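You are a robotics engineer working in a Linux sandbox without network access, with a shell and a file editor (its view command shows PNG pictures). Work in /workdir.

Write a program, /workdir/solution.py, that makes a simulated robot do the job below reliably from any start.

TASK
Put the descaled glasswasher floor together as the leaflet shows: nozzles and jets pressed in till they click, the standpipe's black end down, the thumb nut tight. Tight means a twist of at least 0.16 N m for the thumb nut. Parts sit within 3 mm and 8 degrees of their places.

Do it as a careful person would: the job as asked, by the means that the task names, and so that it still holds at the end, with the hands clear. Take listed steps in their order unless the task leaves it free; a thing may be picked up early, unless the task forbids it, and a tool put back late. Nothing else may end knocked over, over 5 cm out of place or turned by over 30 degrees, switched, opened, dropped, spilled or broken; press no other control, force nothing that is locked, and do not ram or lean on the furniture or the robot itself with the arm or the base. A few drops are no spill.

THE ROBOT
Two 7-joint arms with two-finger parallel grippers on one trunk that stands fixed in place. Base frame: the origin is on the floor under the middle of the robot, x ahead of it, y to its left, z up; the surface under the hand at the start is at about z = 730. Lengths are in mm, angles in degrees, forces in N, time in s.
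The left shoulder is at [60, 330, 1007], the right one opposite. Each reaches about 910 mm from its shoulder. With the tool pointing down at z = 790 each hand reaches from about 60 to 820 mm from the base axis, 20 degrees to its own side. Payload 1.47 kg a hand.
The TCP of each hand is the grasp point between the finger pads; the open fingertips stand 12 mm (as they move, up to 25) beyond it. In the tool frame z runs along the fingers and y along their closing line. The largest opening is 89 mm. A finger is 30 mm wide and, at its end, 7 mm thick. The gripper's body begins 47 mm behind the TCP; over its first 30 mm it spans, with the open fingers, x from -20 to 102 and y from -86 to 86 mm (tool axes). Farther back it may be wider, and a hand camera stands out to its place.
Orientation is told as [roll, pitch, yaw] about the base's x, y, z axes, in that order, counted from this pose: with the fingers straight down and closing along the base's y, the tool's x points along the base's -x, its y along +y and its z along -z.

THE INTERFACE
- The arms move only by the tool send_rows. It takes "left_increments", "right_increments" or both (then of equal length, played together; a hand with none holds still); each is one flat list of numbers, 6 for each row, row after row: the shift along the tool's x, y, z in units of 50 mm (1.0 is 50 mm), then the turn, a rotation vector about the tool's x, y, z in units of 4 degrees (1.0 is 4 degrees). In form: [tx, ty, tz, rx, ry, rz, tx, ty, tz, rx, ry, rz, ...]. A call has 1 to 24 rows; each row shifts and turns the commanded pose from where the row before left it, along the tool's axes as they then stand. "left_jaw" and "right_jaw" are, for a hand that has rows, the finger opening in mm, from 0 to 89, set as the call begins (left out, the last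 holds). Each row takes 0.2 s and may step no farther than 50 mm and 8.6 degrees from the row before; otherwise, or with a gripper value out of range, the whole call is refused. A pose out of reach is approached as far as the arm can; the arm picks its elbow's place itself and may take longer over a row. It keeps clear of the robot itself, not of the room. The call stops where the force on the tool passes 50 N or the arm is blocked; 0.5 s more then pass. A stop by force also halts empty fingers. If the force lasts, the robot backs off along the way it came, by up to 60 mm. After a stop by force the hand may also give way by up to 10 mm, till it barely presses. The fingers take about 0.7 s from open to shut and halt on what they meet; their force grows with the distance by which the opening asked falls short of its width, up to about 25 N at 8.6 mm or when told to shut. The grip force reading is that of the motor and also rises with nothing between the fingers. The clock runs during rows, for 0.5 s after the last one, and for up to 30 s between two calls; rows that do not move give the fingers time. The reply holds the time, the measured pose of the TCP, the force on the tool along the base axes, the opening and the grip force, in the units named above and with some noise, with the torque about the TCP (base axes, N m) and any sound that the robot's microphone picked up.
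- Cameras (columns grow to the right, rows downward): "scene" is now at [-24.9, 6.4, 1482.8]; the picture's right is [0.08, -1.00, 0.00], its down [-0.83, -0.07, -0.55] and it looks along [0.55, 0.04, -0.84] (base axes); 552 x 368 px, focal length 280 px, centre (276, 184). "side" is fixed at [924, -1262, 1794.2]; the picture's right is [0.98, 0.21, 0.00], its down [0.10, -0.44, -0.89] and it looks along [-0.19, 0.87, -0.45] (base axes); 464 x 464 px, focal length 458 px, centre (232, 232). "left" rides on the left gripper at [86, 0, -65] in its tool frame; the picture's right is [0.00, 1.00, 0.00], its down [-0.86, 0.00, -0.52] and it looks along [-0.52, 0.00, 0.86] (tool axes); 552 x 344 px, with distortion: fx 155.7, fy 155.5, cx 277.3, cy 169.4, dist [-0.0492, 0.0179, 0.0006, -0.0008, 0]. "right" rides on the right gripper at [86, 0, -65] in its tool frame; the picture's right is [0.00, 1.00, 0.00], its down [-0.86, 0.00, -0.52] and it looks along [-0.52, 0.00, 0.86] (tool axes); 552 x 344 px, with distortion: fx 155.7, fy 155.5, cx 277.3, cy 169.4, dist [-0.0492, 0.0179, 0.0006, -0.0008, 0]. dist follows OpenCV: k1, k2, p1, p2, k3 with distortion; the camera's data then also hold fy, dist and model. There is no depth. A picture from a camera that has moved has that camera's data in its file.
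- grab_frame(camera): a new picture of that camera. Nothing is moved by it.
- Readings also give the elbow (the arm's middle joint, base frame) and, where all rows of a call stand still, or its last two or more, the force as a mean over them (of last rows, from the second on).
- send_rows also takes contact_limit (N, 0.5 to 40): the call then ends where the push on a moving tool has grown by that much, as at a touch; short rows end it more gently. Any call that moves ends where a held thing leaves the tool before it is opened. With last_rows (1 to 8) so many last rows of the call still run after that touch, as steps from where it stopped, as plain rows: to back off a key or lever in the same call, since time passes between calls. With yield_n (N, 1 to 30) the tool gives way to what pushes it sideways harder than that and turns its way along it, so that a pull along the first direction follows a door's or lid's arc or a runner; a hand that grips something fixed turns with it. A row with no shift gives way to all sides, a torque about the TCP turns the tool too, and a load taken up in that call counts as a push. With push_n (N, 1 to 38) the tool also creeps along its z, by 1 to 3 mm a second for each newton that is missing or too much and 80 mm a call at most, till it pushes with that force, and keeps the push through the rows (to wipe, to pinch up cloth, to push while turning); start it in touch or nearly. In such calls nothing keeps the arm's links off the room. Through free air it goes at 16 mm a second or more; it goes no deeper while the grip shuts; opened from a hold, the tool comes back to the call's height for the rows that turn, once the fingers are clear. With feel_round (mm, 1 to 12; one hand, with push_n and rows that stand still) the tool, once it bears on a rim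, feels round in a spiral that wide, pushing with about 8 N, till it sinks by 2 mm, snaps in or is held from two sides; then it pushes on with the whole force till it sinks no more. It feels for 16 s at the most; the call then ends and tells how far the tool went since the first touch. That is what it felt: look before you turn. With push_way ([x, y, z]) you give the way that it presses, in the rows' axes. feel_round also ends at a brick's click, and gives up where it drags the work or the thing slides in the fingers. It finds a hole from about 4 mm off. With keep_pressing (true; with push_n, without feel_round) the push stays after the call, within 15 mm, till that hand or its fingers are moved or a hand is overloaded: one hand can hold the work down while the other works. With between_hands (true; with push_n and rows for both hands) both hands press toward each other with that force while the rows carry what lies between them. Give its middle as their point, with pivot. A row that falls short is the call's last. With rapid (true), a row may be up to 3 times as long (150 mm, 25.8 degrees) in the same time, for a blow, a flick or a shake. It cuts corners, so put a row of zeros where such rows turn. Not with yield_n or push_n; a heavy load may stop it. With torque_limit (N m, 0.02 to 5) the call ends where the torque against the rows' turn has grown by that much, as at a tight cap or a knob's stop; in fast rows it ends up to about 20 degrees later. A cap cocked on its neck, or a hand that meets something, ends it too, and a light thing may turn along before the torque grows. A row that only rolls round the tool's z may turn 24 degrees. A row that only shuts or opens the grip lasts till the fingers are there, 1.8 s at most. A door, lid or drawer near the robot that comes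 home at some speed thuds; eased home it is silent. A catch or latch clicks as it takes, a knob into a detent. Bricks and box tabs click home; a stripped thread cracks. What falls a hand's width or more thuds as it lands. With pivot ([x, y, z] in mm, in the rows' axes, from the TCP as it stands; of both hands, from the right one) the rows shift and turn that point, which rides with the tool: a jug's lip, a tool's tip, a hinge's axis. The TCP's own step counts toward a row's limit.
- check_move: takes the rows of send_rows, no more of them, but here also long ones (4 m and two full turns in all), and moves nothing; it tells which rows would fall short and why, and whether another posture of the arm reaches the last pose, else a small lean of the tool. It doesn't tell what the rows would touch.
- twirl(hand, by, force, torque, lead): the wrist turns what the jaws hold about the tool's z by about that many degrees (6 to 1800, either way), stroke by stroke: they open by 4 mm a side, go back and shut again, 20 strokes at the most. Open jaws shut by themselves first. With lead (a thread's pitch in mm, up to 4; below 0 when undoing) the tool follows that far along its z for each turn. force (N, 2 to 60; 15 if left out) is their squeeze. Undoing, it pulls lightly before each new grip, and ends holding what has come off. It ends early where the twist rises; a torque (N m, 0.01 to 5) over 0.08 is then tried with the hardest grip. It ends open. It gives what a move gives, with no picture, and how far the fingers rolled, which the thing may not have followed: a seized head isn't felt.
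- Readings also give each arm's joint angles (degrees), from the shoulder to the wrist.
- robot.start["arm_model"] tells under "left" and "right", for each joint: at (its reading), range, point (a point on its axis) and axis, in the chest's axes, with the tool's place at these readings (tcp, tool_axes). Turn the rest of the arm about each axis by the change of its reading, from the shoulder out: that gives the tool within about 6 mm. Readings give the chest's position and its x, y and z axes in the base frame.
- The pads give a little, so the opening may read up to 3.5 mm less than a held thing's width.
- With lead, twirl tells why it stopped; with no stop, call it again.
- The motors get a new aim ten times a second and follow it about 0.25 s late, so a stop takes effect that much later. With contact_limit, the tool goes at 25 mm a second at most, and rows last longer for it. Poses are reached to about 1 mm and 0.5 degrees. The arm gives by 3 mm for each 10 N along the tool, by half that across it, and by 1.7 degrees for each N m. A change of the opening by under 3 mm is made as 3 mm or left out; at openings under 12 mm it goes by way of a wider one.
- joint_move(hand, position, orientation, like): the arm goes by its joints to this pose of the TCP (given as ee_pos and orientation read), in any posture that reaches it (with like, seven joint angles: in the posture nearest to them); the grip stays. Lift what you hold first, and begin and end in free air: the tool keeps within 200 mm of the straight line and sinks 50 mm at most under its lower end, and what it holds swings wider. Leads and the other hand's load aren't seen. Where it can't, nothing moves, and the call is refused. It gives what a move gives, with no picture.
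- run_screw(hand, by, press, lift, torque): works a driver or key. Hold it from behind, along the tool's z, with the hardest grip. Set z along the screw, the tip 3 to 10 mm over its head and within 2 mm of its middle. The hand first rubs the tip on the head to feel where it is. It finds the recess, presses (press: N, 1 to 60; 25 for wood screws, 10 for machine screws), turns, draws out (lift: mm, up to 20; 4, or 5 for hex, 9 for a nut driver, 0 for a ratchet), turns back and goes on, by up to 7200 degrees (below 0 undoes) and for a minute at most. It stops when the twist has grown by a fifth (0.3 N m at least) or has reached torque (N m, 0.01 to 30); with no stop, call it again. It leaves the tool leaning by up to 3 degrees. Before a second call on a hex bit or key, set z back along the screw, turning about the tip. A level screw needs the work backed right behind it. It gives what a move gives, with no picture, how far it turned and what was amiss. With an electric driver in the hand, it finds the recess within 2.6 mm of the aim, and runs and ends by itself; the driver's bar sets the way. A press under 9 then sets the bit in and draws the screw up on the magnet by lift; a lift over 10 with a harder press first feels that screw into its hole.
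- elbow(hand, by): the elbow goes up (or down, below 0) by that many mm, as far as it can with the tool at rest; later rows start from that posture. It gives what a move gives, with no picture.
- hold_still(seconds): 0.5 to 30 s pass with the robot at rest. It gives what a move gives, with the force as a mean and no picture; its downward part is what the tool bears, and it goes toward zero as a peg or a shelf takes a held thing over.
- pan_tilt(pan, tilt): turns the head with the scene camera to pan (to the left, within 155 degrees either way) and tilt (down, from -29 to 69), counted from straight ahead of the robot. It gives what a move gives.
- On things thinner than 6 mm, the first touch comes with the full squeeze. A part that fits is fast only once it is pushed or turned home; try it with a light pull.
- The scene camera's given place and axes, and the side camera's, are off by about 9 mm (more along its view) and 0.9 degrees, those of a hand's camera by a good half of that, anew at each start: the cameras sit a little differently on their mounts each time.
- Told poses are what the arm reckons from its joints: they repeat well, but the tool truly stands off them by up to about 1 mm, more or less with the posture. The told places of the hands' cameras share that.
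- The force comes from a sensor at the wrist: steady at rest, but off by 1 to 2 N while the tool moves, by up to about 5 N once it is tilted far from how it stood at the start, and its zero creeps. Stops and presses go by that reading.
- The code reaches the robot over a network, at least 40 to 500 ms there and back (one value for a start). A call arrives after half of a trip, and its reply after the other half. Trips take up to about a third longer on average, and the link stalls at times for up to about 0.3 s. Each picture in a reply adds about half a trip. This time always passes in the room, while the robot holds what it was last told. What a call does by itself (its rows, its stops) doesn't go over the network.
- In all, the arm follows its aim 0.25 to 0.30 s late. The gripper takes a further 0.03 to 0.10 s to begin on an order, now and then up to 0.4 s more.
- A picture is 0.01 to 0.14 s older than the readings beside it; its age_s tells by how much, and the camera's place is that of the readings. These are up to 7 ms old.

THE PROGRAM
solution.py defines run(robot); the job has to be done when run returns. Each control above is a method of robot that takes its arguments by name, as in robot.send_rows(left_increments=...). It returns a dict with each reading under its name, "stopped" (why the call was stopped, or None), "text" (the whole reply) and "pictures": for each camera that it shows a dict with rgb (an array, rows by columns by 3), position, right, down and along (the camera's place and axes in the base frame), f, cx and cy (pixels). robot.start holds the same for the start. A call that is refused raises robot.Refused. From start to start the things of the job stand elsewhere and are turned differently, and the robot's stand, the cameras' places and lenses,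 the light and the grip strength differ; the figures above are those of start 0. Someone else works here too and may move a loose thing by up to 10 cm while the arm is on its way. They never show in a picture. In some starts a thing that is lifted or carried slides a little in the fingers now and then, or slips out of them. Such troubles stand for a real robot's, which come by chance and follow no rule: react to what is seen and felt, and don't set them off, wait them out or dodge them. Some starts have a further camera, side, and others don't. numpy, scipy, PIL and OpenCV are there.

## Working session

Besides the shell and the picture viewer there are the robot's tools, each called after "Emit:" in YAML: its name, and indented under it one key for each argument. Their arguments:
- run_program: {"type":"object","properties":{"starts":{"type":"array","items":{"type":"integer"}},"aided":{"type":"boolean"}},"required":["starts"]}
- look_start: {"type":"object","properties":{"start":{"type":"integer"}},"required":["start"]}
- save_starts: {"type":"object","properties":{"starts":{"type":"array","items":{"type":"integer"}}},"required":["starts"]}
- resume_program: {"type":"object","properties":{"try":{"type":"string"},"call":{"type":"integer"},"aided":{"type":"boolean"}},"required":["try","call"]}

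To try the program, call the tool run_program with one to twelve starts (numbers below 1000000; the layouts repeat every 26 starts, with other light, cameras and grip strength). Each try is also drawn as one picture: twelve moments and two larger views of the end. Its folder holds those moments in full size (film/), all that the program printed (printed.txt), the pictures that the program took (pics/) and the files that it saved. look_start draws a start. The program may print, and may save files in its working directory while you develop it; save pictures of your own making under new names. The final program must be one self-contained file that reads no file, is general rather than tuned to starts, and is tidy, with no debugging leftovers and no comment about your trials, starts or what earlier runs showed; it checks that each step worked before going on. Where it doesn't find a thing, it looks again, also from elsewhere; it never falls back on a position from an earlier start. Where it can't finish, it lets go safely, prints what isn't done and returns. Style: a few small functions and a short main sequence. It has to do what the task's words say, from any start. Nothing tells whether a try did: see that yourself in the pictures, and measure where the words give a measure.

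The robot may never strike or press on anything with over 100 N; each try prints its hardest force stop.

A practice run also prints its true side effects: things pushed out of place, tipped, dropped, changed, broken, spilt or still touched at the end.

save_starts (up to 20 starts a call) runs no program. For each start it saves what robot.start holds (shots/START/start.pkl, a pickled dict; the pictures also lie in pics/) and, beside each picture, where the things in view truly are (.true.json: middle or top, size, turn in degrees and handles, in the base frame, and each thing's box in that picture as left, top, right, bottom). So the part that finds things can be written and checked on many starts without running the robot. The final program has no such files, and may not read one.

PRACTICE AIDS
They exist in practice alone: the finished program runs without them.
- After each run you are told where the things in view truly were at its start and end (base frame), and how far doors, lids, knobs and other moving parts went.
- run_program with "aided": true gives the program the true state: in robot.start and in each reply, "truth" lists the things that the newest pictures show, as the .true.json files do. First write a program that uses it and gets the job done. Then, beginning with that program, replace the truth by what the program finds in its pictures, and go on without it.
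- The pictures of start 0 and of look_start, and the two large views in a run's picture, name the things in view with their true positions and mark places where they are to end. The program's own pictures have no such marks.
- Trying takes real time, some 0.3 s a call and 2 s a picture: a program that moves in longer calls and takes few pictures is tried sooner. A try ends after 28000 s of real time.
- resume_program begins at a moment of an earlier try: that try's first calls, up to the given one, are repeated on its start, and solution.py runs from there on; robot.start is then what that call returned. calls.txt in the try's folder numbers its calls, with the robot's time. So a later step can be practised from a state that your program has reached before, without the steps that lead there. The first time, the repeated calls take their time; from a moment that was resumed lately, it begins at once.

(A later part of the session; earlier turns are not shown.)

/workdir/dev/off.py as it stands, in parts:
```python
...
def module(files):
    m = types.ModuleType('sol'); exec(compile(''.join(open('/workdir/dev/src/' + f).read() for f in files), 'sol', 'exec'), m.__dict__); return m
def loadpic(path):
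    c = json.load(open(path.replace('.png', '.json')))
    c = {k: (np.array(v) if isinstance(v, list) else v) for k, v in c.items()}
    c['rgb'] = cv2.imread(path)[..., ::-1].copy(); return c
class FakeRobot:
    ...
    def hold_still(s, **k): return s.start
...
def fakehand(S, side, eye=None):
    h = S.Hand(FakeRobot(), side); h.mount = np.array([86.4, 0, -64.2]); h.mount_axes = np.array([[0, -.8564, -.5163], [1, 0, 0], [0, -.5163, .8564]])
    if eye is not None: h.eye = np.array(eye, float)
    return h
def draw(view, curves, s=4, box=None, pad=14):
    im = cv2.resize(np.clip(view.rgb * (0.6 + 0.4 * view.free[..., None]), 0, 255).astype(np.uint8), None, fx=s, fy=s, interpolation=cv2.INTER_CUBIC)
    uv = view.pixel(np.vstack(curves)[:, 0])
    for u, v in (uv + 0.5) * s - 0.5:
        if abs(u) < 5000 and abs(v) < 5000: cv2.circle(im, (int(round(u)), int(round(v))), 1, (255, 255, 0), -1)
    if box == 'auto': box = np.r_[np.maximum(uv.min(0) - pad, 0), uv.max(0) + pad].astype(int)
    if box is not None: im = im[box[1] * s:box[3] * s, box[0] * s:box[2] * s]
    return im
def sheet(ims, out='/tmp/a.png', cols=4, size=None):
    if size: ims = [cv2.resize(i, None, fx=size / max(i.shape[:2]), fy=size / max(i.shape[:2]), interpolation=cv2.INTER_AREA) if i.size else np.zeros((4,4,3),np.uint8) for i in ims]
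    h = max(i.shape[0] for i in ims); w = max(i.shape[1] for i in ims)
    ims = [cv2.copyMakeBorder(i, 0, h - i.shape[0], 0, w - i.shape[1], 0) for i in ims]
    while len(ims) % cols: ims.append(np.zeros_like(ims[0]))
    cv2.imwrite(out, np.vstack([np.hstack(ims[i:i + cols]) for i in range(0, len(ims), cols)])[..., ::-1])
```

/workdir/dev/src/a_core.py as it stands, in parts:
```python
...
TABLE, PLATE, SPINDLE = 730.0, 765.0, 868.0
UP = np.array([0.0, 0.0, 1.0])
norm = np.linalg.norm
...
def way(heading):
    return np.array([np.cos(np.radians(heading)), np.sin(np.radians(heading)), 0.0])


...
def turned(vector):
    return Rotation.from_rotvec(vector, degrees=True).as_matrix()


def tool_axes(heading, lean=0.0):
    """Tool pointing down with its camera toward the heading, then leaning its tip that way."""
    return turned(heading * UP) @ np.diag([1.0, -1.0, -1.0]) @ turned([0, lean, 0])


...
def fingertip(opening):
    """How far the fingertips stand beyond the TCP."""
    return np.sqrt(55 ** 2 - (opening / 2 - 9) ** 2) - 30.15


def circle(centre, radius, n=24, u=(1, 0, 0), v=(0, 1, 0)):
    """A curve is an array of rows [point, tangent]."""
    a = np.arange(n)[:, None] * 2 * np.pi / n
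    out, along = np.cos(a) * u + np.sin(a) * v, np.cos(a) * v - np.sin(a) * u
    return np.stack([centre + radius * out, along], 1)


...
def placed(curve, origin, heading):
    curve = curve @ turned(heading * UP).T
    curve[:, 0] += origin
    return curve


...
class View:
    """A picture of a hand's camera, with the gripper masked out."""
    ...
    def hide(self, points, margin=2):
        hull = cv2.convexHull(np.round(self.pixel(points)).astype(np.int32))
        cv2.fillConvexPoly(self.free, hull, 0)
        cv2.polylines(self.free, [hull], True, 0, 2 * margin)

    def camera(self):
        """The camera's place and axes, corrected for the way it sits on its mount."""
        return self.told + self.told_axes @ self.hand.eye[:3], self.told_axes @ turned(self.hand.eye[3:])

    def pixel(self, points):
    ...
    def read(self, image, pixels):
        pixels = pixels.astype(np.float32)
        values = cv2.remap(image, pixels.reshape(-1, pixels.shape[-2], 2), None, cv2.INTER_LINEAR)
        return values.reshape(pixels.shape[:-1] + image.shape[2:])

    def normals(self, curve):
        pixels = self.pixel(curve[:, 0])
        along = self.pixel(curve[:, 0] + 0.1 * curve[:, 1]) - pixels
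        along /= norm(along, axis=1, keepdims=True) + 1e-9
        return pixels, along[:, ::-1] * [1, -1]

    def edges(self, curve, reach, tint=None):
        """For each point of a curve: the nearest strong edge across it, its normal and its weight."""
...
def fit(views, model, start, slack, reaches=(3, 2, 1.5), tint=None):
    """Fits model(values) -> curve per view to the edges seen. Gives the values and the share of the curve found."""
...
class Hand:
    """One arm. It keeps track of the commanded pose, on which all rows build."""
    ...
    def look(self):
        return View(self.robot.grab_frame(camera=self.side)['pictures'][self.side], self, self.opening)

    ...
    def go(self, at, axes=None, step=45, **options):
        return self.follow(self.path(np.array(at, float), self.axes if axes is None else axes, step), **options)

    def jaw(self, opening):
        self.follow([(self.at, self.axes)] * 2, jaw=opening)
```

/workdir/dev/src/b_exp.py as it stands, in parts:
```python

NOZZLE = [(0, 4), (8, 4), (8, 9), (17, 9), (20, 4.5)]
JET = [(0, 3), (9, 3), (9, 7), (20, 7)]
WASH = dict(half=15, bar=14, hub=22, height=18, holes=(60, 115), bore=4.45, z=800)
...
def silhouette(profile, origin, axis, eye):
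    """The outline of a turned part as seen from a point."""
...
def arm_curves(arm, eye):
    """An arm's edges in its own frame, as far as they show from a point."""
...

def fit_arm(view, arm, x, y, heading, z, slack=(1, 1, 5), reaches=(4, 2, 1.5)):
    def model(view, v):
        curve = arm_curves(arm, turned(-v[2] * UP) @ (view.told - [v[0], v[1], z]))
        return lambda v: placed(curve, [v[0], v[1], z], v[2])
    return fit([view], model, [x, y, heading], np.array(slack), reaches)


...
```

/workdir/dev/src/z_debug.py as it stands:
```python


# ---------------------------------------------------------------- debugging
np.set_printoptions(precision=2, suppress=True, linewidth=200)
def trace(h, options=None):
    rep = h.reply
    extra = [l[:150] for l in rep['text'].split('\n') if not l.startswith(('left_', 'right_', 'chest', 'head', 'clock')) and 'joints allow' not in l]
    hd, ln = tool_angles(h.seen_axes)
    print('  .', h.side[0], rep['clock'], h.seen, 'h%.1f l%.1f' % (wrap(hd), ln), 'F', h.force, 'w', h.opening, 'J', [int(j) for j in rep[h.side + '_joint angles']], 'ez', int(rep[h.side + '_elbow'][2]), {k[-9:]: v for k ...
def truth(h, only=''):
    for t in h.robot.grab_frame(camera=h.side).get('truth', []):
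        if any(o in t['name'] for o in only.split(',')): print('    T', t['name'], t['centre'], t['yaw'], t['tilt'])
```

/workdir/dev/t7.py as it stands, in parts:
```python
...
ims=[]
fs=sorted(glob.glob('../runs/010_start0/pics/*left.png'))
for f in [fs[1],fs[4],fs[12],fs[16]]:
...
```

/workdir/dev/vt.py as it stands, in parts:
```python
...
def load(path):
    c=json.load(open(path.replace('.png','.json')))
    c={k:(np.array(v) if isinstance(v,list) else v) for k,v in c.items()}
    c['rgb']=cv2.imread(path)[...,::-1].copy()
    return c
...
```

View /tmp/a.png

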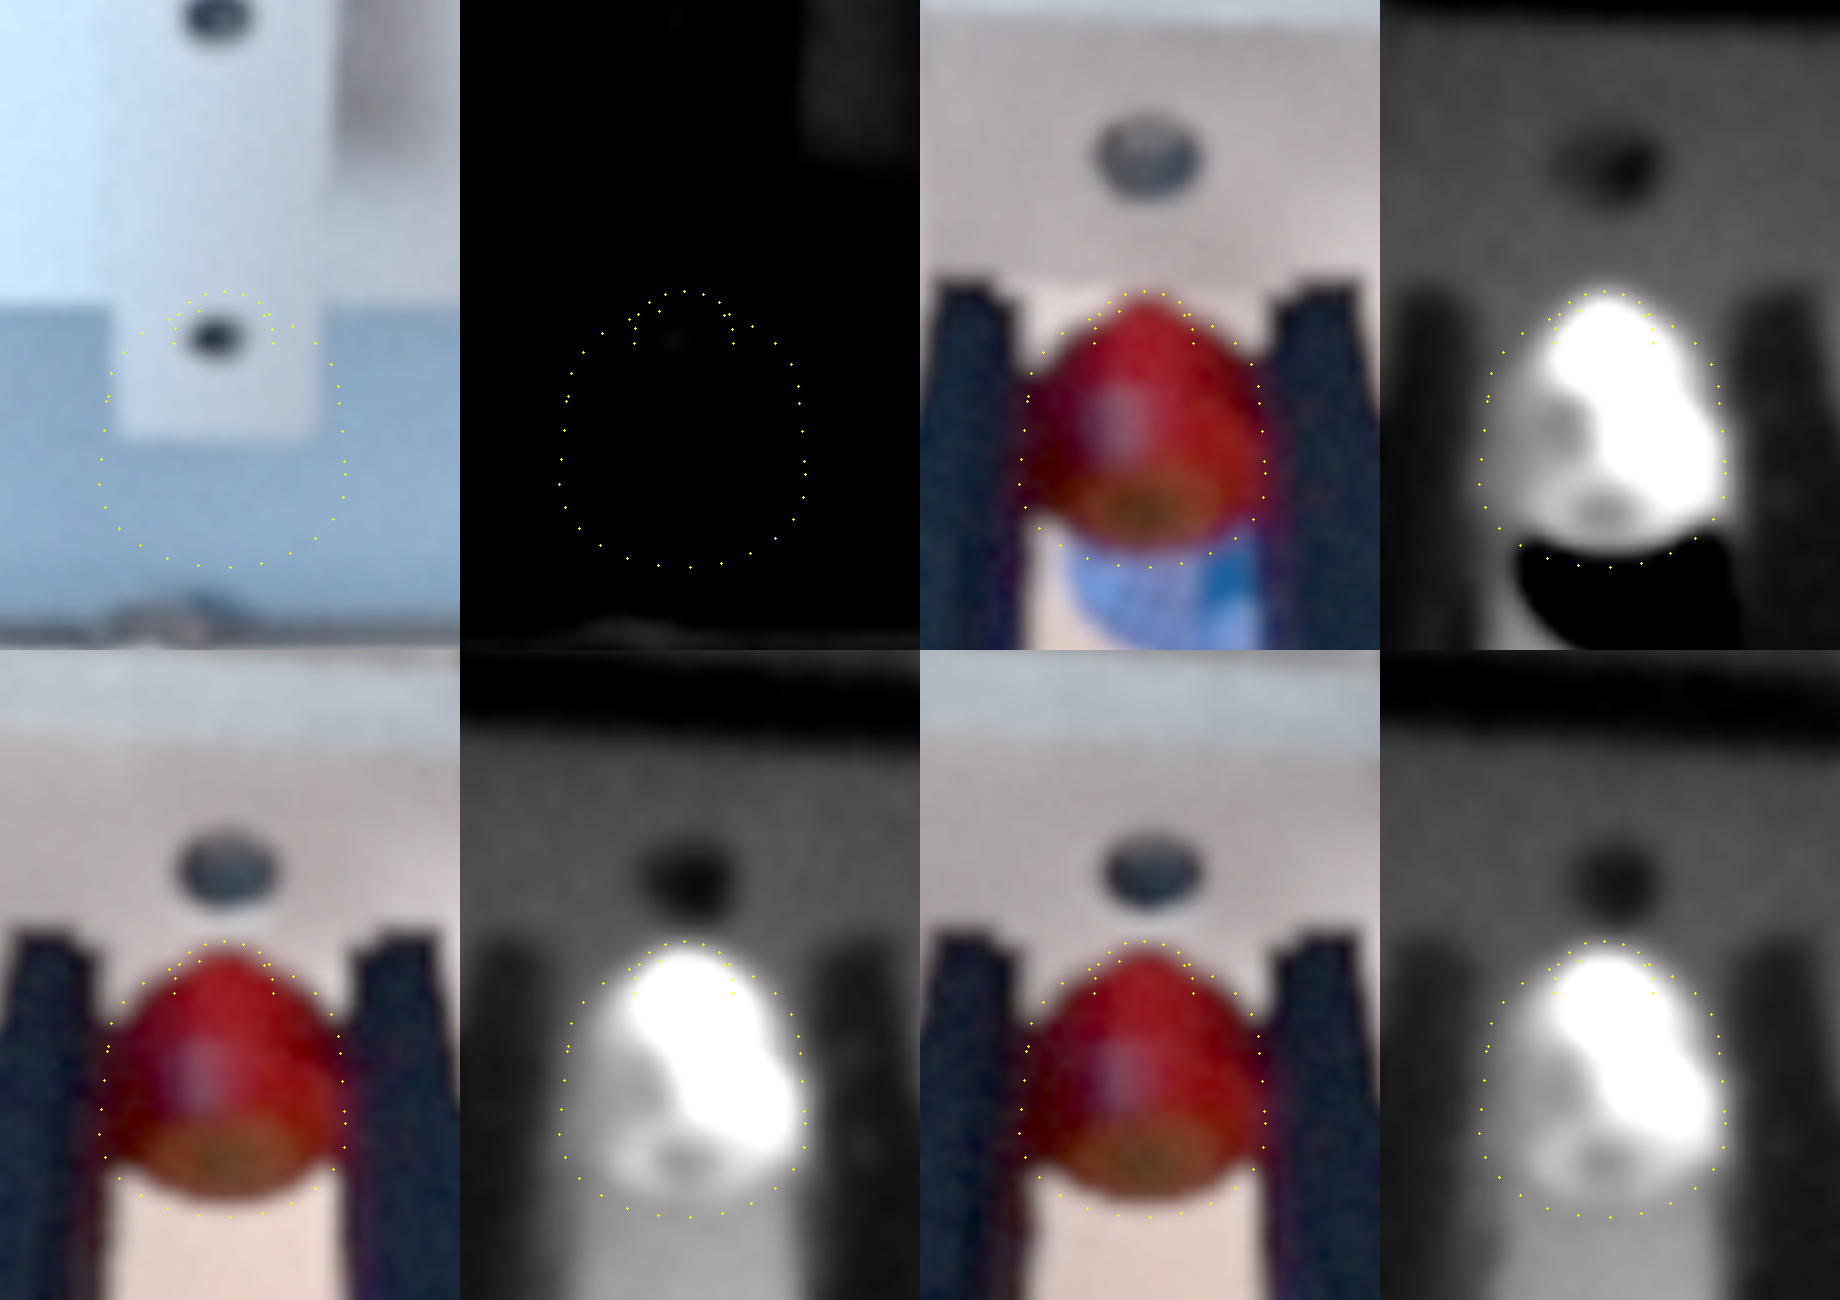

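```bash
cd /workdir/dev; cat > ex8.py <<'EOF'
def pick(h, x, y, ztip, w, R):
    p = np.array([x, y, ztip + fingertip(w)])
    h.go([x, y, 930], R, jaw=w + 20); h.go(p + 40 * UP); h.look(); h.go(p); h.look(); h.jaw(0); d = h.seen[2] - TABLE; h.look(); h.go(p + 30 * UP); h.look(); h.go([x, y, 930]); return d
def run(robot):
    L = Hand(robot, 'left'); R = Hand(robot, 'right')
    L.go([350, 362, 930], tool_axes(0), jaw=50)
    for hd in (0, 90):
        L.go([314, 362, 930], tool_axes(hd))
        for back, z in ((0, 800), (45, 785), (80, 785)):
            L.go(np.array([314, 362, z]) - back * way(hd)); L.look()
        L.go([314, 362, 930])
    d = pick(L, 439.4, 532.3, 741, 18, tool_axes(90))
    L.go([430, 60, 1030], tool_axes(90))
    R.go([430, -100, 914], tool_axes(90, 0), jaw=20)
    R.go([430, -100, 914], tool_axes(90, 90))
    for y in (60, 80):
        R.go([430, y, 914], step=15); R.look()
    L.look(); truth(L, 'nozzle')
    R.go([430, -100, 914])
EOF
cat src/a_core.py src/b_exp.py src/z_debug.py ex8.py > ../solution.py
```

```text
(no output)
```

Emit:
resume_program:
  try: "007_start0"
  call: 92
  aided: true

```text
start 0: the program ran to its end; ended at 235 s after 41 calls; force stops 0; side effects: gw nozzle0 is still touched; picture: runs/011_start0/film.png
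truly, at the start (base frame, mm): glasswasher floor middle [465.0, 50.0, 799.0], turned -90.0 degrees; filter cup middle [341.0, -155.0, 750.0], turned -20.0 degrees; strainer lid middle [313.0, -319.0, 741.0], turned 163.0 degrees; filter cup middle [644.0, -157.0, 750.0], turned -60.0 degrees; strainer lid middle [592.0, -375.0, 741.0], turned 153.0 degrees; standpipe middle [507.0, -170.0, 759.0], turned 11.0 degrees; bearing bush middle [663.0, -34.0, 737.0], turned 78.0 degrees; wash arm middle [472.0, 266.0, 739.0], turned -3.0 degrees; spacer middle [399.0, -237.0, 737.0], turned 19.0 degrees; rinse arm middle [482.0, 343.0, 738.0], turned 1.0 degrees; thrust washer middle [622.0, -298.0, 734.0], turned -62.0 degrees; wash nozzle middle [440.0, 533.0, 740.0], turned 162.0 degrees; wash nozzle middle [619.0, 470.0, 740.0], turned 173.0 degrees; wash nozzle middle [310.0, 503.0, 740.0], turned -26.0 degrees; wash nozzle middle [597.0, 524.0, 740.0], turned -41.0 degrees; rinse jet middle [314.0, 362.0, 737.0], turned -102.0 degrees
truly, at the end (base frame, mm): glasswasher floor middle [465.0, 50.0, 799.0], turned -90.0 degrees; filter cup middle [379.0, 150.0, 757.0], turned -19.0 degrees; strainer lid middle [379.0, 150.0, 781.0], turned 163.0 degrees; filter cup middle [380.0, -51.0, 757.0], turned -60.0 degrees; strainer lid middle [379.0, -51.0, 781.0], turned 155.0 degrees; standpipe middle [550.0, -40.0, 766.0], turned 12.0 degrees; wash arm middle [466.0, 50.0, 809.0], turned -90.0 degrees; spacer middle [399.0, -237.0, 737.0], turned 19.0 degrees; rinse arm middle [482.0, 343.0, 738.0], turned 1.0 degrees; thrust washer middle [622.0, -298.0, 734.0], turned -62.0 degrees; wash nozzle middle [429.0, 60.0, 1005.0], turned 162.0 degrees; wash nozzle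 middle [310.0, 503.0, 740.0], turned -26.0 degrees; rinse jet middle [653.0, 241.0, 737.0], turned 62.0 degrees; thumb nut middle [361.0, -411.0, 738.0], turned -83.0 degrees; leaflet middle [822.0, 30.0, 863.0], turned -90.0 degrees
189.7 [269.5 361.9 784.8] h-0.4 l0.2 F [ 0.3  0.2 -0.2] w 49.5 J [-8, -31, 0, 180, 0, 31, -8] ez 1284  
  . l 192.8 [234.4 361.7 785.1] h-0.2 l0.2 F [ 0.   0.5 -0.3] w 49.5 J [31, -81, -75, 180, -75, 81, 32] ez 1062  
  . l 194.8 [314.1 362.  930.4] h-0.2 l-0.1 F [ 0.5  0.2 -0.3] w 49.5 J [59, -74, -50, 154, -48, 91, 39] ez 1119  
  . l 198.2 [313.9 362.1 930.2] h90.3 l0.1 F [ 0.6  0.4 -0.2] w 49.5 J [41, -57, -41, 156, -35, 76, 116] ez 1197  
  . l 199.7 [314.6 362.4 799.5] h90.1 l0.1 F [ 0.3  0.  -0.4] w 49.5 J [45, -39, -63, 167, -51, 46, 119] ez 1247  
  . l 201.3 [314.1 317.9 785.4] h90.1 l0.2 F [ 0.6  0.6 -0.2] w 49.5 J [53, -33, -63, 168, -50, 39, 127] ez 1265  
  . l 202.8 [314.5 281.7 785. ] h90.1 l0.2 F [ 0.6  0.  -0.2] w 49.5 J [59, -29, -60, 168, -46, 36, 132] ez 1275  
  . l 204.9 [313.5 362.  930.2] h90.2 l-0.1 F [0.5 0.4 0.1] w 49.5 J [43, -60, -43, 156, -37, 77, 118] ez 1186  
  . l 207.4 [439.4 532.  929.8] h90.1 l0.1 F [ 0.3  0.3 -0.3] w 37.5 J [62, -43, -77, 125, -44, 72, 96] ez 1228 {'left_jaw': 38.0} 
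  . l 209.6 [439.8 532.8 806.2] h90.1 l0.1 F [ 0.3  0.2 -0.2] w 37.5 J [73, -45, -98, 132, -57, 56, 102] ez 1207  
  . l 211.1 [439.3 532.5 765.5] h90.1 l0.0 F [ 0.3  0.1 -0.5] w 37.5 J [78, -47, -106, 132, -62, 52, 105] ez 1195  
  . l 213.2 [439.1 532.9 765.8] h90.1 l0.1 F [ 0.3  0.3 -0.2] w 18.0 J [78, -47, -106, 132, -62, 52, 105] ez 1195 {'left_jaw': 0.0} 
  . l 214.8 [439.3 533.  796.3] h90.2 l0.1 F [ 0.3  0.4 -0.2] w 18.0 J [75, -45, -101, 132, -58, 54, 102] ez 1207  
  . l 216.7 [439.7 531.9 929.9] h90.1 l0.1 F [ 0.2  0.8 -0.2] w 18.0 J [62, -42, -77, 125, -44, 71, 96] ez 1230  
  . l 219.8 [ 428.2   59.8 1029.8] h89.9 l-0.0 F [ 0.1  0.3 -0.4] w 18.0 J [88, -6, -49, 111, -5, 73, 130] ez 1302  
  . r 222.8 [ 430.4 -101.2  915. ] h90.1 l-0.0 F [0.4 0.3 0.3] w 19.5 J [69, -3, -37, 129, -2, 54, -56] ez 1301 {'right_jaw': 20.0} 
  . r 226.2 [430.7 -99.9 914.4] h89.9 l89.9 F [ 1.4 -0.3  0.3] w 19.5 J [106, -52, -106, 142, 59, 47, -146] ez 1174  
  . r 229.3 [431.3  59.7 913.4] h89.8 l89.9 F [ 0.8 -0.8 -0.1] w 19.5 J [134, -66, -102, 132, 81, 25, -162] ez 1115  
  . r 231.7 [430.5  79.9 913.6] h89.8 l89.8 F [ 1.1 -0.3  0.2] w 19.5 J [137, -67, -101, 130, 84, 23, -165] ez 1107  
    T wash nozzle [429.0, 61.0, 1005.0] 162.0 1
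    T wash nozzle [310.0, 503.0, 740.0] -26.0 0
    T nozzle holder [468.0, 430.0, 737.0] -89.0 0
  . r 234.7 [430.3 -99.9 913.5] h89.8 l89.7 F [ 0.9 -0.4  0.4] w 19.5 J [106, -52, -105, 142, 59, 47, -146] ez 1172
```

```bash
cd /workdir;  ls runs/011_start0/pics | grep png | tr '\n' ' '
```

```text
119_left.png 121_left.png 123_right.png 128_left.png 130_left.png 132_left.png 137_left.png 139_left.png 141_left.png 146_left.png 148_left.png 150_left.png 152_left.png 159_right.png 161_right.png 162_left.png 163_left.png 
```

```bash
cd /workdir/dev; cat > t8.py <<'EOF'
from off import *
S=module(['a_core.py','b_exp.py','z_debug.py'])
hl=fakehand(S,'left',np.load('/tmp/he_left.npy')[:6]); hr=fakehand(S,'right',np.load('/tmp/he_right.npy')[:6])
def rect(v,o,u,w,n=15,s=12):
    a,b=np.meshgrid(np.arange(-n*s,n*s)/s,np.arange(-n*s,n*s)/s)
    im=v.read(v.rgb,v.pixel(np.array(o)+a[...,None]*np.array(u)+b[...,None]*np.array(w)))
    im=(255*np.clip(im/255,0,1)**0.6).astype(np.uint8)
    for k in range(-n,n+1,5):
        for j in range(-n,n+1,5): cv2.circle(im,((k+n)*s,(j+n)*s),1,(255,255,0),-1)
    return im
ims=[]
def V(n,h,w):
    c=loadpic(f'../runs/011_start0/pics/{n}.png'); v=S.View(c,h,w); v.rgb=c['rgb'].astype(np.float32); return v
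t=V('162_left',hl,18).tcp; print(t)
for n in ('159_right','161_right'):
    v=V(n,hr,20); print(v.camera()[0]); ims.append(rect(v,t-[0,0,25.8],[1,0,0],[0,0,-1]))
for n in ('128_left','130_left','132_left','137_left','139_left','141_left'):
    v=V(n,hl,50); o=np.array([314,362,737.]); d=o-v.told; d/=np.linalg.norm(d); u=v.axes[:,1]; ims.append(rect(v,o,u,np.cross(d,u)))
sheet(ims,cols=4)
EOF
python t8.py
```

```text
[ 428.57   61.08 1030.93]
[ 429.07    0.77 1001.67]
[ 429.17   21.27 1001.47]
```

View /tmp/a.png

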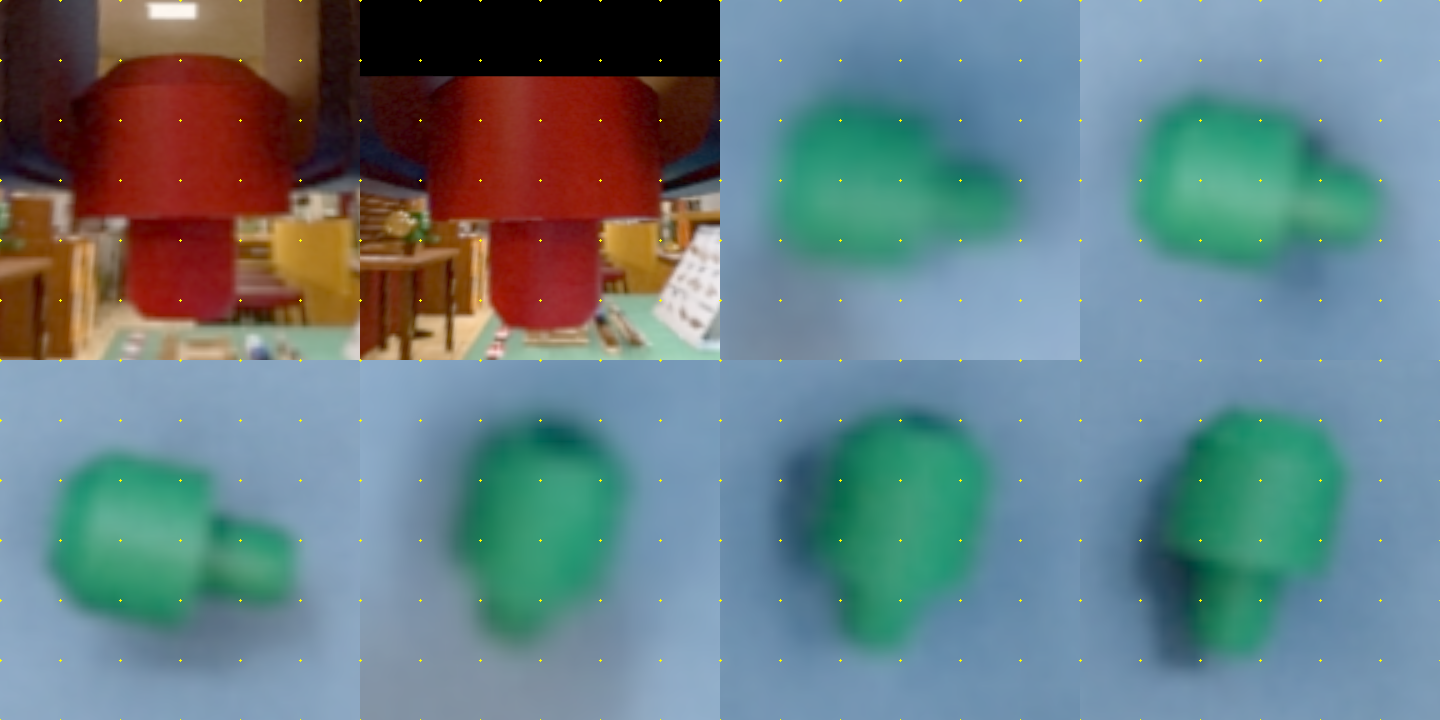

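```bash
cd /workdir/dev; cat > t9.py <<'EOF'
from off import *
S=module(['a_core.py','b_exp.py','z_debug.py']); UP=S.UP
hl=fakehand(S,'left',np.load('/tmp/he_left.npy')[:6]); hr=fakehand(S,'right',np.load('/tmp/he_right.npy')[:6])
def V(n,h,w,run='011'):
    v=S.View(loadpic(f'../runs/{run}_start0/pics/{n}.png'),h,w); return v
def prof(g): return [(0,g[0]),(g[1],g[2]),(g[3],g[2]),(g[3],g[4]),(g[5],g[4]),(g[7],g[6])]
v=V('159_right',hr,20); ims=[]
c=loadpic('../runs/011_start0/pics/159_right.png'); v.rgb=c['rgb'].astype(np.float32); v.free[:]=1
o=np.array([428.6,61.08,995.1])
for g in ([3.3,1.2,4.4,8,9,17,5.4,20],[3.2,1.5,4.4,8,9,17.5,4.5,20]):
    sil=S.silhouette(prof(g),o+[0.1,0,0.3],UP,v.camera()[0]); w=V('159_right',hr,20); w.free[:]=1; w.rgb=255*(c['rgb']/255.)**0.6
    ims.append(draw(w,[sil],8,'auto',8))
sheet(ims,cols=2)
# in-hand views: fit offset and a uniform shrink
fs=sorted(glob.glob('../runs/010_start0/pics/*left.png'))
def held(v,g,d,tint=None):
    o=np.array([0,0,d]); v.free[:]=1
    cur=S.silhouette(prof(g),v.tcp+v.axes@o,-v.axes[:,2],v.camera()[0])
    keep=abs((cur[:,0]-v.tcp)@v.axes[:,1])<6.5
    cur=cur[keep]
    px,n=v.normals(cur); e,n,w=v.edges(cur,2.5,tint); out=np.sign(np.sum((px-px.mean(0))*n,1))
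    off=np.sum((e-px)*n,1)*out; top=px[:,1]<px[:,1].mean()
    return np.round([np.median(off[top]),np.median(off[~top])],2)
g=[3.3,1.2,4.4,8,9,17,5.4,20]
for f in fs[2:]:
    v=S.View(loadpic(f),hl,18); print(f[-12:],held(v,g,35.2),held(v,g,35.2,S.RED))
for n in ('150_left','152_left','162_left'):
    v=V(n,hl,18); print(n,v.tcp,held(v,g,V('150_left',hl,18).tcp[2]-730))
EOF
python t9.py
```

```text
129_left.png [ 0.04 -0.82] [-0.45 -0.73]
135_left.png [ 0.19 -0.81] [-0.52 -0.71]
141_left.png [-0.02 -0.85] [-0.56 -0.73]
146_left.png [ 0.1  -1.13] [-0.72 -0.77]
152_left.png [ 0.14 -1.03] [-1.   -0.71]
157_left.png [ 0.14 -1.2 ] [-0.99 -0.78]
163_left.png [-0.07 -0.91] [-0.97 -0.74]
169_left.png [-0.13 -0.96] [-0.96 -0.72]
174_left.png [-0.13 -0.83] [-0.52 -0.7 ]
179_left.png [ 0.16 -0.85] [-1.03 -1.41]
184_left.png [ 0.02 -0.86] [-0.61 -1.71]
190_left.png [ 0.05 -0.86] [-0.72 -1.6 ]
195_left.png [ 0.06 -0.85] [-0.76 -1.69]
200_left.png [ 0.01 -1.02] [-0.57 -1.6 ]
206_left.png [ 0.06 -0.85] [-0.9  -1.63]
211_left.png [-0.06 -0.85] [-0.37 -1.61]
217_left.png [ 0.12 -0.85] [-0.36 -1.48]
222_left.png [ 0.01 -0.85] [-0.68 -1.59]
150_left [438.67 533.41 766.39] [-0.3   0.24]
152_left [439.54 532.72 796.57] [-0.97  0.83]
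162_left [ 428.57   61.08 1030.93] [-0.99 -0.14]
```

View /tmp/a.png

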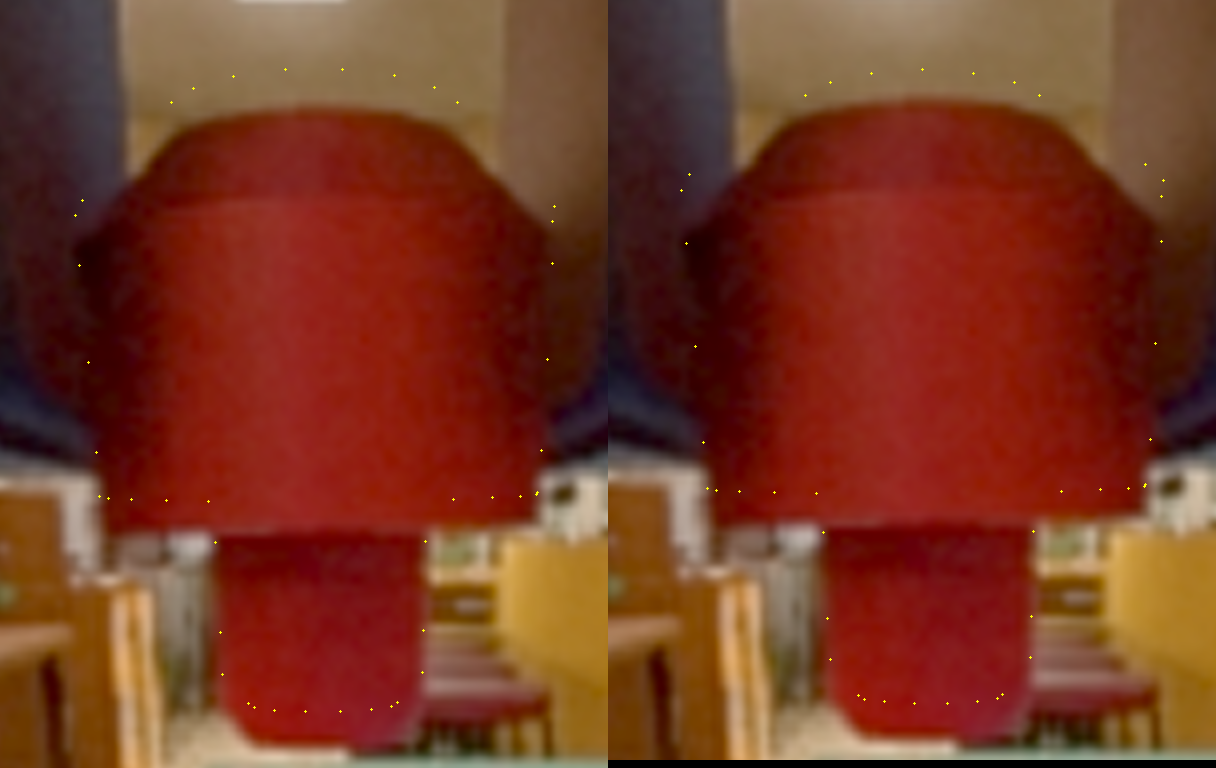

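```bash
cd /workdir/dev; python - <<'EOF'
s=open('src/b_exp.py').read()
s=s.replace("NOZZLE = [(0, 4), (8, 4), (8, 9), (17, 9), (20, 4.5)]","NOZZLE = [(0, 3.3), (1.2, 4.4), (8, 4.4), (8, 9), (17, 9), (20, 5.4)]")
s=s.replace("JET = [(0, 3), (9, 3), (9, 7), (20, 7)]","JET = [(0, 2.5), (1.2, 3.5), (8, 3.5), (8, 7), (17, 7), (20, 4.2)]")
s=s[:s.index("def fit_arm")]+'''def contrast(view, curve):
    pixels, normals = view.normals(curve)
    seen = view.read(view.free, pixels) > 0.99
    change = norm(view.read(view.rgb, pixels + normals) - view.read(view.rgb, pixels - normals), axis=1)
    return np.sum(np.minimum(change, 30)[seen]) / max(seen.sum(), 0.3 * len(seen)) / 30


def fit_arm(view, arm, x, y, heading, z, slack=(1, 1, 5), reaches=(2, 1.5)):
    def model(view, v):
        curve = arm_curves(arm, turned(-v[2] * UP) @ (view.told - [v[0], v[1], z]))
        return lambda v: placed(curve, [v[0], v[1], z], v[2])
    shape = model(view, [x, y, heading])
    heading = max(heading + np.arange(-30, 30, 0.6), key=lambda a: contrast(view, shape([x, y, a])))
    return fit([view], model, [x, y, heading], np.array(slack), reaches)


def fit_held(view, profile, origin, reaches=(3, 1.5, 1.5)):
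    """origin in the tool frame; the part points up the tool."""
    def model(view, v):
        o = view.tcp + view.axes @ (origin + [v[0], 0, 0])
        curve = silhouette(profile, o, -view.axes[:, 2], view.camera()[0])
        c = o - 11 * view.axes[:, 2]
        return lambda w: curve + [view.axes @ [w[0] - v[0], 0, 0], [0, 0, 0]] + (curve - c) * [[w[1] / 10], [0]]
    return fit([view], model, [0, -0.3], np.array([5, 0.5]), reaches)
'''
open('src/b_exp.py','w').write(s)
EOF
cat > ex7.py <<'EOF'
def pick(h, x, y, ztip, w, R):
    p = np.array([x, y, ztip + fingertip(w)])
    h.go([x, y, 930], R, jaw=w + 20); h.go(p); h.jaw(0); d = h.look().tcp[2] - TABLE; h.go([x, y, 930]); return d
def aim(L, arm, r, profile, d, st):
    top = arm['z'] + arm['bar']
    v = L.look()
    o = np.array([0, 0, d]); off, q = fit_held(v, profile, o); o[0] = off[0]
    v.hide(silhouette(profile, v.tcp + v.axes @ o, -v.axes[:, 2], v.told)[:, 0])
    a, qa = fit_arm(v, arm, 464.35, 49.3, st['ang'], arm['z']); st['ang'] = a[2]
    hole = np.array([a[0], a[1], top]) + r * way(a[2])
    print('AIM', off, round(q, 2), a, round(qa, 2), hole)
    return hole - v.axes @ o
def run(robot):
    L = Hand(robot, 'left'); L.eye = np.array([0.28, -1.22, 1.94, -0.38, -0.03, -0.27])
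    Rm = tool_axes(0)
    st = dict(ang=90)
    for r, xy, offs in ((60, (439.4, 532.3), ((0, 0), (1, 0), (0, -1), (0, 0))), (115, (596.5, 523.5), ((0, 0), (-1, 0), (0, 1), (0, 0)))):
        d = pick(L, *xy, 740, 18, Rm)
        p = np.array([464.35, 49.3, 814 + d]) + r * way(st['ang'])
        L.go([p[0], p[1], 930])
        for i, off in enumerate(offs):
            L.go(p + 15 * UP)
            aim(L, WASH, r, NOZZLE, d, st); robot.hold_still(seconds=2)
            p = aim(L, WASH, r, NOZZLE, d, st)
            t = p + [off[0], off[1], 0]
            L.go(t + 1.5 * UP, step=5); a = L.seen - p
            L.go(t - 18 * UP, step=0.8, contact_limit=5)
            print('PROBE', r, off, a, L.seen - p, L.force, 'snap' in L.reply['text']); truth(L, 'wash')
            if i < 3: L.go([L.at[0], L.at[1], p[2] + 2], step=2)
        for k in range(16):
            L.go(L.at - UP)
            print('PRESS', L.seen - p, L.force, 'snap' in L.reply['text'])
            if L.force[2] > 24: break
        truth(L, 'wash')
        L.go(L.at + 6 * UP, step=2); L.jaw(28); L.go([p[0], p[1], 930]); truth(L, 'wash')
EOF
cat src/a_core.py src/b_exp.py src/z_debug.py ex7.py > ../solution.py
```

```text
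(no output)
```

Emit:
resume_program:
  try: "007_start0"
  call: 92
  aided: true

```text
start 0: the program ran to its end; ended at 342 s after 118 calls; force stops 0; side effects: none; picture: runs/012_start0/film.png
truly, at the start (base frame, mm): glasswasher floor middle [465.0, 50.0, 799.0], turned -90.0 degrees; filter cup middle [341.0, -155.0, 750.0], turned -20.0 degrees; strainer lid middle [313.0, -319.0, 741.0], turned 163.0 degrees; filter cup middle [644.0, -157.0, 750.0], turned -60.0 degrees; strainer lid middle [592.0, -375.0, 741.0], turned 153.0 degrees; standpipe middle [507.0, -170.0, 759.0], turned 11.0 degrees; bearing bush middle [663.0, -34.0, 737.0], turned 78.0 degrees; wash arm middle [472.0, 266.0, 739.0], turned -3.0 degrees; spacer middle [399.0, -237.0, 737.0], turned 19.0 degrees; rinse arm middle [482.0, 343.0, 738.0], turned 1.0 degrees; thrust washer middle [622.0, -298.0, 734.0], turned -62.0 degrees; wash nozzle middle [440.0, 533.0, 740.0], turned 162.0 degrees; wash nozzle middle [619.0, 470.0, 740.0], turned 173.0 degrees; wash nozzle middle [310.0, 503.0, 740.0], turned -26.0 degrees; wash nozzle middle [597.0, 524.0, 740.0], turned -41.0 degrees; rinse jet middle [314.0, 362.0, 737.0], turned -102.0 degrees
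truly, at the end (base frame, mm): glasswasher floor middle [465.0, 50.0, 799.0], turned -90.0 degrees; filter cup middle [379.0, 150.0, 757.0], turned -19.0 degrees; strainer lid middle [379.0, 150.0, 781.0], turned 163.0 degrees; filter cup middle [380.0, -51.0, 757.0], turned -60.0 degrees; strainer lid middle [379.0, -51.0, 781.0], turned 155.0 degrees; standpipe middle [550.0, -40.0, 766.0], turned 12.0 degrees; wash arm middle [465.0, 49.0, 809.0], turned -97.0 degrees; spacer middle [399.0, -237.0, 737.0], turned 19.0 degrees; rinse arm middle [482.0, 343.0, 738.0], turned 1.0 degrees; thrust washer middle [622.0, -298.0, 734.0], turned -62.0 degrees; wash nozzle middle [472.0, 108.0, 816.0], turned 162.0 degrees; wash nozzle middle [619.0, 470.0, 740.0], turned 173.0 degrees; wash nozzle middle [310.0, 503.0, 740.0], turned -26.0 degrees; wash nozzle middle [524.0, 156.0, 774.0], turned -103.0 degrees; rinse jet middle [314.0, 362.0, 737.0], turned -102.0 degrees; rinse jet middle [653.0, 241.0, 737.0], turned 62.0 degrees
8.0 J [8, 6, 13, 132, -2, 40, 23] ez 1293  
PRESS [ 2.5   0.14 -7.77] [ 0.3  2.2 10.1] False
  . l 327.5 [472.3 164.  839.3] h-0.1 l0.5 F [ 1.   1.4 11.7] w 18.0 J [8, 6, 13, 132, -2, 40, 23] ez 1293  
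PRESS [ 2.4   0.24 -7.87] [ 1.   1.4 11.7] False
  . l 328.5 [472.9 164.  839.1] h-0.1 l0.5 F [ 0.3  1.5 13.2] w 18.0 J [8, 6, 13, 132, -2, 40, 23] ez 1291  
PRESS [ 3.    0.24 -8.07] [ 0.3  1.5 13.2] False
  . l 329.6 [473.5 163.8 838.7] h-0.1 l0.6 F [ 0.2  2.  15.1] w 18.0 J [8, 6, 13, 132, -2, 40, 23] ez 1291  
PRESS [ 3.6   0.04 -8.47] [ 0.2  2.  15.1] False
  . l 330.6 [473.6 163.8 838.5] h-0.1 l0.7 F [ 0.6  2.5 16.4] w 18.0 J [8, 6, 13, 132, -2, 40, 23] ez 1291  
PRESS [ 3.7   0.04 -8.67] [ 0.6  2.5 16.4] False
  . l 331.6 [473.5 163.8 838.5] h-0.1 l0.7 F [ 0.6  2.4 16.4] w 18.0 J [8, 6, 13, 132, -2, 40, 23] ez 1291  
PRESS [ 3.6   0.04 -8.67] [ 0.6  2.4 16.4] False
  . l 332.6 [474.  164.  838.2] h-0.0 l0.8 F [ 0.3  2.8 18. ] w 18.0 J [8, 6, 13, 132, -2, 40, 23] ez 1291  
PRESS [ 4.1   0.24 -8.97] [ 0.3  2.8 18. ] False
  . l 333.6 [474.6 163.8 837.6] h-0.0 l0.8 F [ 1.3  2.7 17.8] w 18.0 J [8, 6, 13, 132, -2, 39, 23] ez 1292  
PRESS [ 4.7   0.04 -9.57] [ 1.3  2.7 17.8] False
  . l 334.6 [474.5 163.9 837.4] h-0.0 l0.9 F [ 0.6  3.3 19.6] w 18.0 J [8, 6, 13, 132, -2, 39, 23] ez 1292  
PRESS [ 4.6   0.14 -9.77] [ 0.6  3.3 19.6] False
  . l 335.6 [475.  163.9 836.4] h-0.0 l0.9 F [ 1.   3.4 19.9] w 18.0 J [8, 6, 13, 132, -2, 39, 23] ez 1292  
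PRESS [  5.1    0.14 -10.77] [ 1.   3.4 19.9] False
    T glasswasher floor [465.0, 50.0, 799.0] -90.0 0
    T wash arm [465.0, 50.0, 810.0] -98.0 6
    T thrust washer [622.0, -298.0, 734.0] -62.0 0
    T wash nozzle [474.0, 109.0, 812.0] 161.0 4
    T wash nozzle [310.0, 503.0, 740.0] -26.0 0
    T wash nozzle [477.0, 164.0, 814.0] -41.0 1
  . l 337.7 [472.8 164.  836.9] h-0.1 l0.5 F [ 1.   1.7 12.2] w 18.0 J [8, 6, 13, 132, -2, 40, 23] ez 1291  
  . l 340.1 [472.6 164.1 839.1] h-0.1 l0.4 F [ 0.7  0.2 -0.1] w 27.9 J [8, 6, 13, 132, -2, 40, 23] ez 1293 {'left_jaw': 28.0} 
  . l 341.5 [468.6 164.4 927. ] h-0.0 l-0.3 F [ 0.7  0.4 -0.2] w 27.9 J [8, -2, 13, 126, 0, 56, 21] ez 1302  
    T glasswasher floor [465.0, 50.0, 799.0] -90.0 0
    T wash arm [465.0, 49.0, 809.0] -97.0 0
    T thrust washer [622.0, -298.0, 734.0] -62.0 0
    T wash nozzle [472.0, 108.0, 816.0] 162.0 2
    T wash nozzle [619.0, 470.0, 740.0] 173.0 180
    T wash nozzle [310.0, 503.0, 740.0] -26.0 0
    T wash nozzle [524.0, 156.0, 774.0] -103.0 90
```

```bash
cd /workdir; grep 'PROBE\|PRESS\|AIM\| T ' runs/012_start0/printed.txt | grep -v 'glassw\|washer\|740.0' | cut -c1-200
```

```text
AIM [-0.66 -0.27] 0.86 [464.9   49.75  90.44] 0.72 [464.44 109.75 814.  ]
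AIM [-0.77 -0.29] 0.77 [464.95  49.57  90.46] 0.76 [464.47 109.57 814.  ]
PROBE 60 (0, 0) [ 1.56 -0.58  2.63] [ 1.86 -0.78 -2.67] [0.5 0.5 0.4] False
    T wash arm [465.0, 50.0, 810.0] -90.0 3
    T wash nozzle [468.0, 109.0, 821.0] 163.0 0
AIM [-0.66 -0.25] 0.86 [464.69  49.36  90.12] 0.7 [464.56 109.36 814.  ]
AIM [-0.8  -0.25] 0.77 [464.57  49.42  90.2 ] 0.74 [464.36 109.42 814.  ]
PROBE 60 (1, 0) [0.93 0.28 1.43] [ 1.73  0.18 -2.77] [0.3 0.4 0.8] False
    T wash arm [465.0, 50.0, 810.0] -91.0 4
    T wash nozzle [468.0, 110.0, 821.0] 163.0 0
AIM [-1.12 -0.38] 0.77 [464.06  49.67  85.91] 0.79 [468.34 109.52 814.  ]
AIM [-1.13 -0.38] 0.82 [464.19  49.82  85.9 ] 0.81 [468.47 109.67 814.  ]
PROBE 60 (0, -1) [-0.42 -0.76  1.44] [ 0.28 -0.16 -3.96] [0.3 1.3 0.6] False
    T wash arm [465.0, 50.0, 810.0] -95.0 3
    T wash nozzle [470.0, 110.0, 820.0] 163.0 4
AIM [-1.09 -0.37] 0.77 [464.18  49.24  86.44] 0.73 [467.91 109.13 814.  ]
AIM [-1.04 -0.32] 0.73 [464.16  49.32  86.42] 0.71 [467.9 109.2 814. ]
PROBE 60 (0, 0) [-0.88 -0.22  1.33] [ 0.52  0.28 -4.47] [0.3 1.6 0.6] False
    T wash arm [465.0, 50.0, 810.0] -94.0 4
    T wash nozzle [470.0, 110.0, 820.0] 163.0 4
PRESS [ 0.32  0.28 -4.67] [0.9 3.  1.5] False
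PRESS [ 0.32  0.28 -4.77] [0.6 3.7 3.5] False
PRESS [ 0.42  0.28 -4.97] [0.1 4.  5.1] False
PRESS [ 0.62  0.08 -4.97] [0.1 4.  5.5] False
PRESS [ 1.02  0.08 -5.37] [-0.1  4.2  6.5] False
PRESS [ 1.72  0.08 -5.97] [-0.3  4.4  8.1] False
PRESS [ 2.02 -0.02 -6.37] [0.5 4.2 7.8] False
PRESS [ 2.22  0.18 -6.77] [0.2 3.2 9.1] False
PRESS [ 2.22  0.08 -7.17] [ 0.7  3.5 10.6] False
PRESS [ 2.22  0.08 -7.27] [ 0.7  3.7 10.9] False
PRESS [ 2.42  0.08 -7.57] [ 0.2  4.  12.1] False
PRESS [  2.42  -0.02 -10.87] [0.4 3.8 9.5] True
PRESS [  2.52  -0.02 -10.97] [ 0.3  4.1 10.8] False
PRESS [  2.62  -0.02 -11.07] [ 0.3  4.  11. ] False
PRESS [  3.22  -0.12 -11.27] [-0.2  4.4 12.6] False
PRESS [  3.32  -0.02 -11.27] [-0.7  5.1 14.8] False
    T wash arm [465.0, 50.0, 810.0] -98.0 5
    T wash nozzle [473.0, 109.0, 813.0] 163.0 3
    T wash arm [465.0, 49.0, 809.0] -96.0 0
    T wash nozzle [472.0, 109.0, 816.0] 163.0 3
AIM [ 0.44 -0.21] 0.73 [464.42  48.8   84.08] 0.69 [476.28 163.18 814.  ]
AIM [ 0.46 -0.24] 0.77 [464.34  48.95  84.06] 0.7 [476.25 163.33 814.  ]
PROBE 115 (0, 0) [ 0.06 -0.68  0.83] [ 0.76 -0.48 -6.27] [0.7 0.4 1.2] False
    T wash arm [465.0, 50.0, 810.0] -88.0 4
    T wash nozzle [464.0, 110.0, 813.0] 171.0 3
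    T wash nozzle [478.0, 163.0, 817.0] -41.0 1
AIM [ 0.58 -0.15] 0.81 [464.21  48.39  92.04] 0.68 [460.12 163.32 814.  ]
AIM [ 0.57 -0.16] 0.86 [464.13  48.5   92.1 ] 0.69 [459.92 163.42 814.  ]
PROBE 115 (-1, 0) [-0.99 -0.17  1.93] [-0.49 -0.27 -6.27] [0.6 0.7 1.2] False
    T wash arm [465.0, 50.0, 810.0] -86.0 4
    T wash nozzle [461.0, 110.0, 813.0] 173.0 3
    T wash nozzle [460.0, 163.0, 817.0] -41.0 1
AIM [ 0.09 -0.43] 0.68 [464.26  48.78  94.19] 0.69 [455.86 163.47 814.  ]
AIM [ 0.12 -0.43] 0.73 [464.17  48.93  94.15] 0.65 [455.85 163.62 814.  ]
PROBE 115 (0, 1) [0.25 0.62 1.23] [ 0.55  0.72 -6.47] [0.5 0.3 1.4] False
    T wash arm [465.0, 50.0, 810.0] -93.0 4
    T wash nozzle [468.0, 110.0, 813.0] 166.0 2
    T wash nozzle [458.0, 165.0, 817.0] -41.0 1
AIM [ 0.6  -0.18] 0.71 [464.28  48.98  86.96] 0.71 [470.39 163.82 814.  ]
AIM [ 0.59 -0.22] 0.73 [464.32  48.96  86.95] 0.71 [470.45 163.8  814.  ]
PROBE 115 (0, 0) [0.3  1.14 1.13] [ 0.9   0.34 -6.77] [0.4 0.4 1. ] False
    T wash arm [465.0, 50.0, 810.0] -96.0 4
    T wash nozzle [471.0, 110.0, 813.0] 163.0 2
    T wash nozzle [472.0, 164.0, 817.0] -41.0 1
PRESS [ 0.4   0.24 -6.87] [1.  0.8 2.2] False
PRESS [ 0.6   0.24 -7.07] [0.6 1.1 4.1] False
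PRESS [ 1.1   0.24 -7.37] [0.4 1.3 5.6] False
PRESS [ 1.5   0.24 -7.57] [0.5 1.7 7.1] False
PRESS [ 1.6   0.24 -7.67] [0.7 1.8 7.1] False
PRESS [ 1.5   0.14 -7.87] [0.9 2.2 8.7] False
PRESS [ 2.5   0.14 -7.77] [ 0.3  2.2 10.1] False
PRESS [ 2.4   0.24 -7.87] [ 1.   1.4 11.7] False
PRESS [ 3.    0.24 -8.07] [ 0.3  1.5 13.2] False
PRESS [ 3.6   0.04 -8.47] [ 0.2  2.  15.1] False
PRESS [ 3.7   0.04 -8.67] [ 0.6  2.5 16.4] False
PRESS [ 3.6   0.04 -8.67] [ 0.6  2.4 16.4] False
PRESS [ 4.1   0.24 -8.97] [ 0.3  2.8 18. ] False
PRESS [ 4.7   0.04 -9.57] [ 1.3  2.7 17.8] False
PRESS [ 4.6   0.14 -9.77] [ 0.6  3.3 19.6] False
PRESS [  5.1    0.14 -10.77] [ 1.   3.4 19.9] False
    T wash arm [465.0, 50.0, 810.0] -98.0 6
    T wash nozzle [474.0, 109.0, 812.0] 161.0 4
    T wash nozzle [477.0, 164.0, 814.0] -41.0 1
    T wash arm [465.0, 49.0, 809.0] -97.0 0
    T wash nozzle [472.0, 108.0, 816.0] 162.0 2
    T wash nozzle [524.0, 156.0, 774.0] -103.0 90
```

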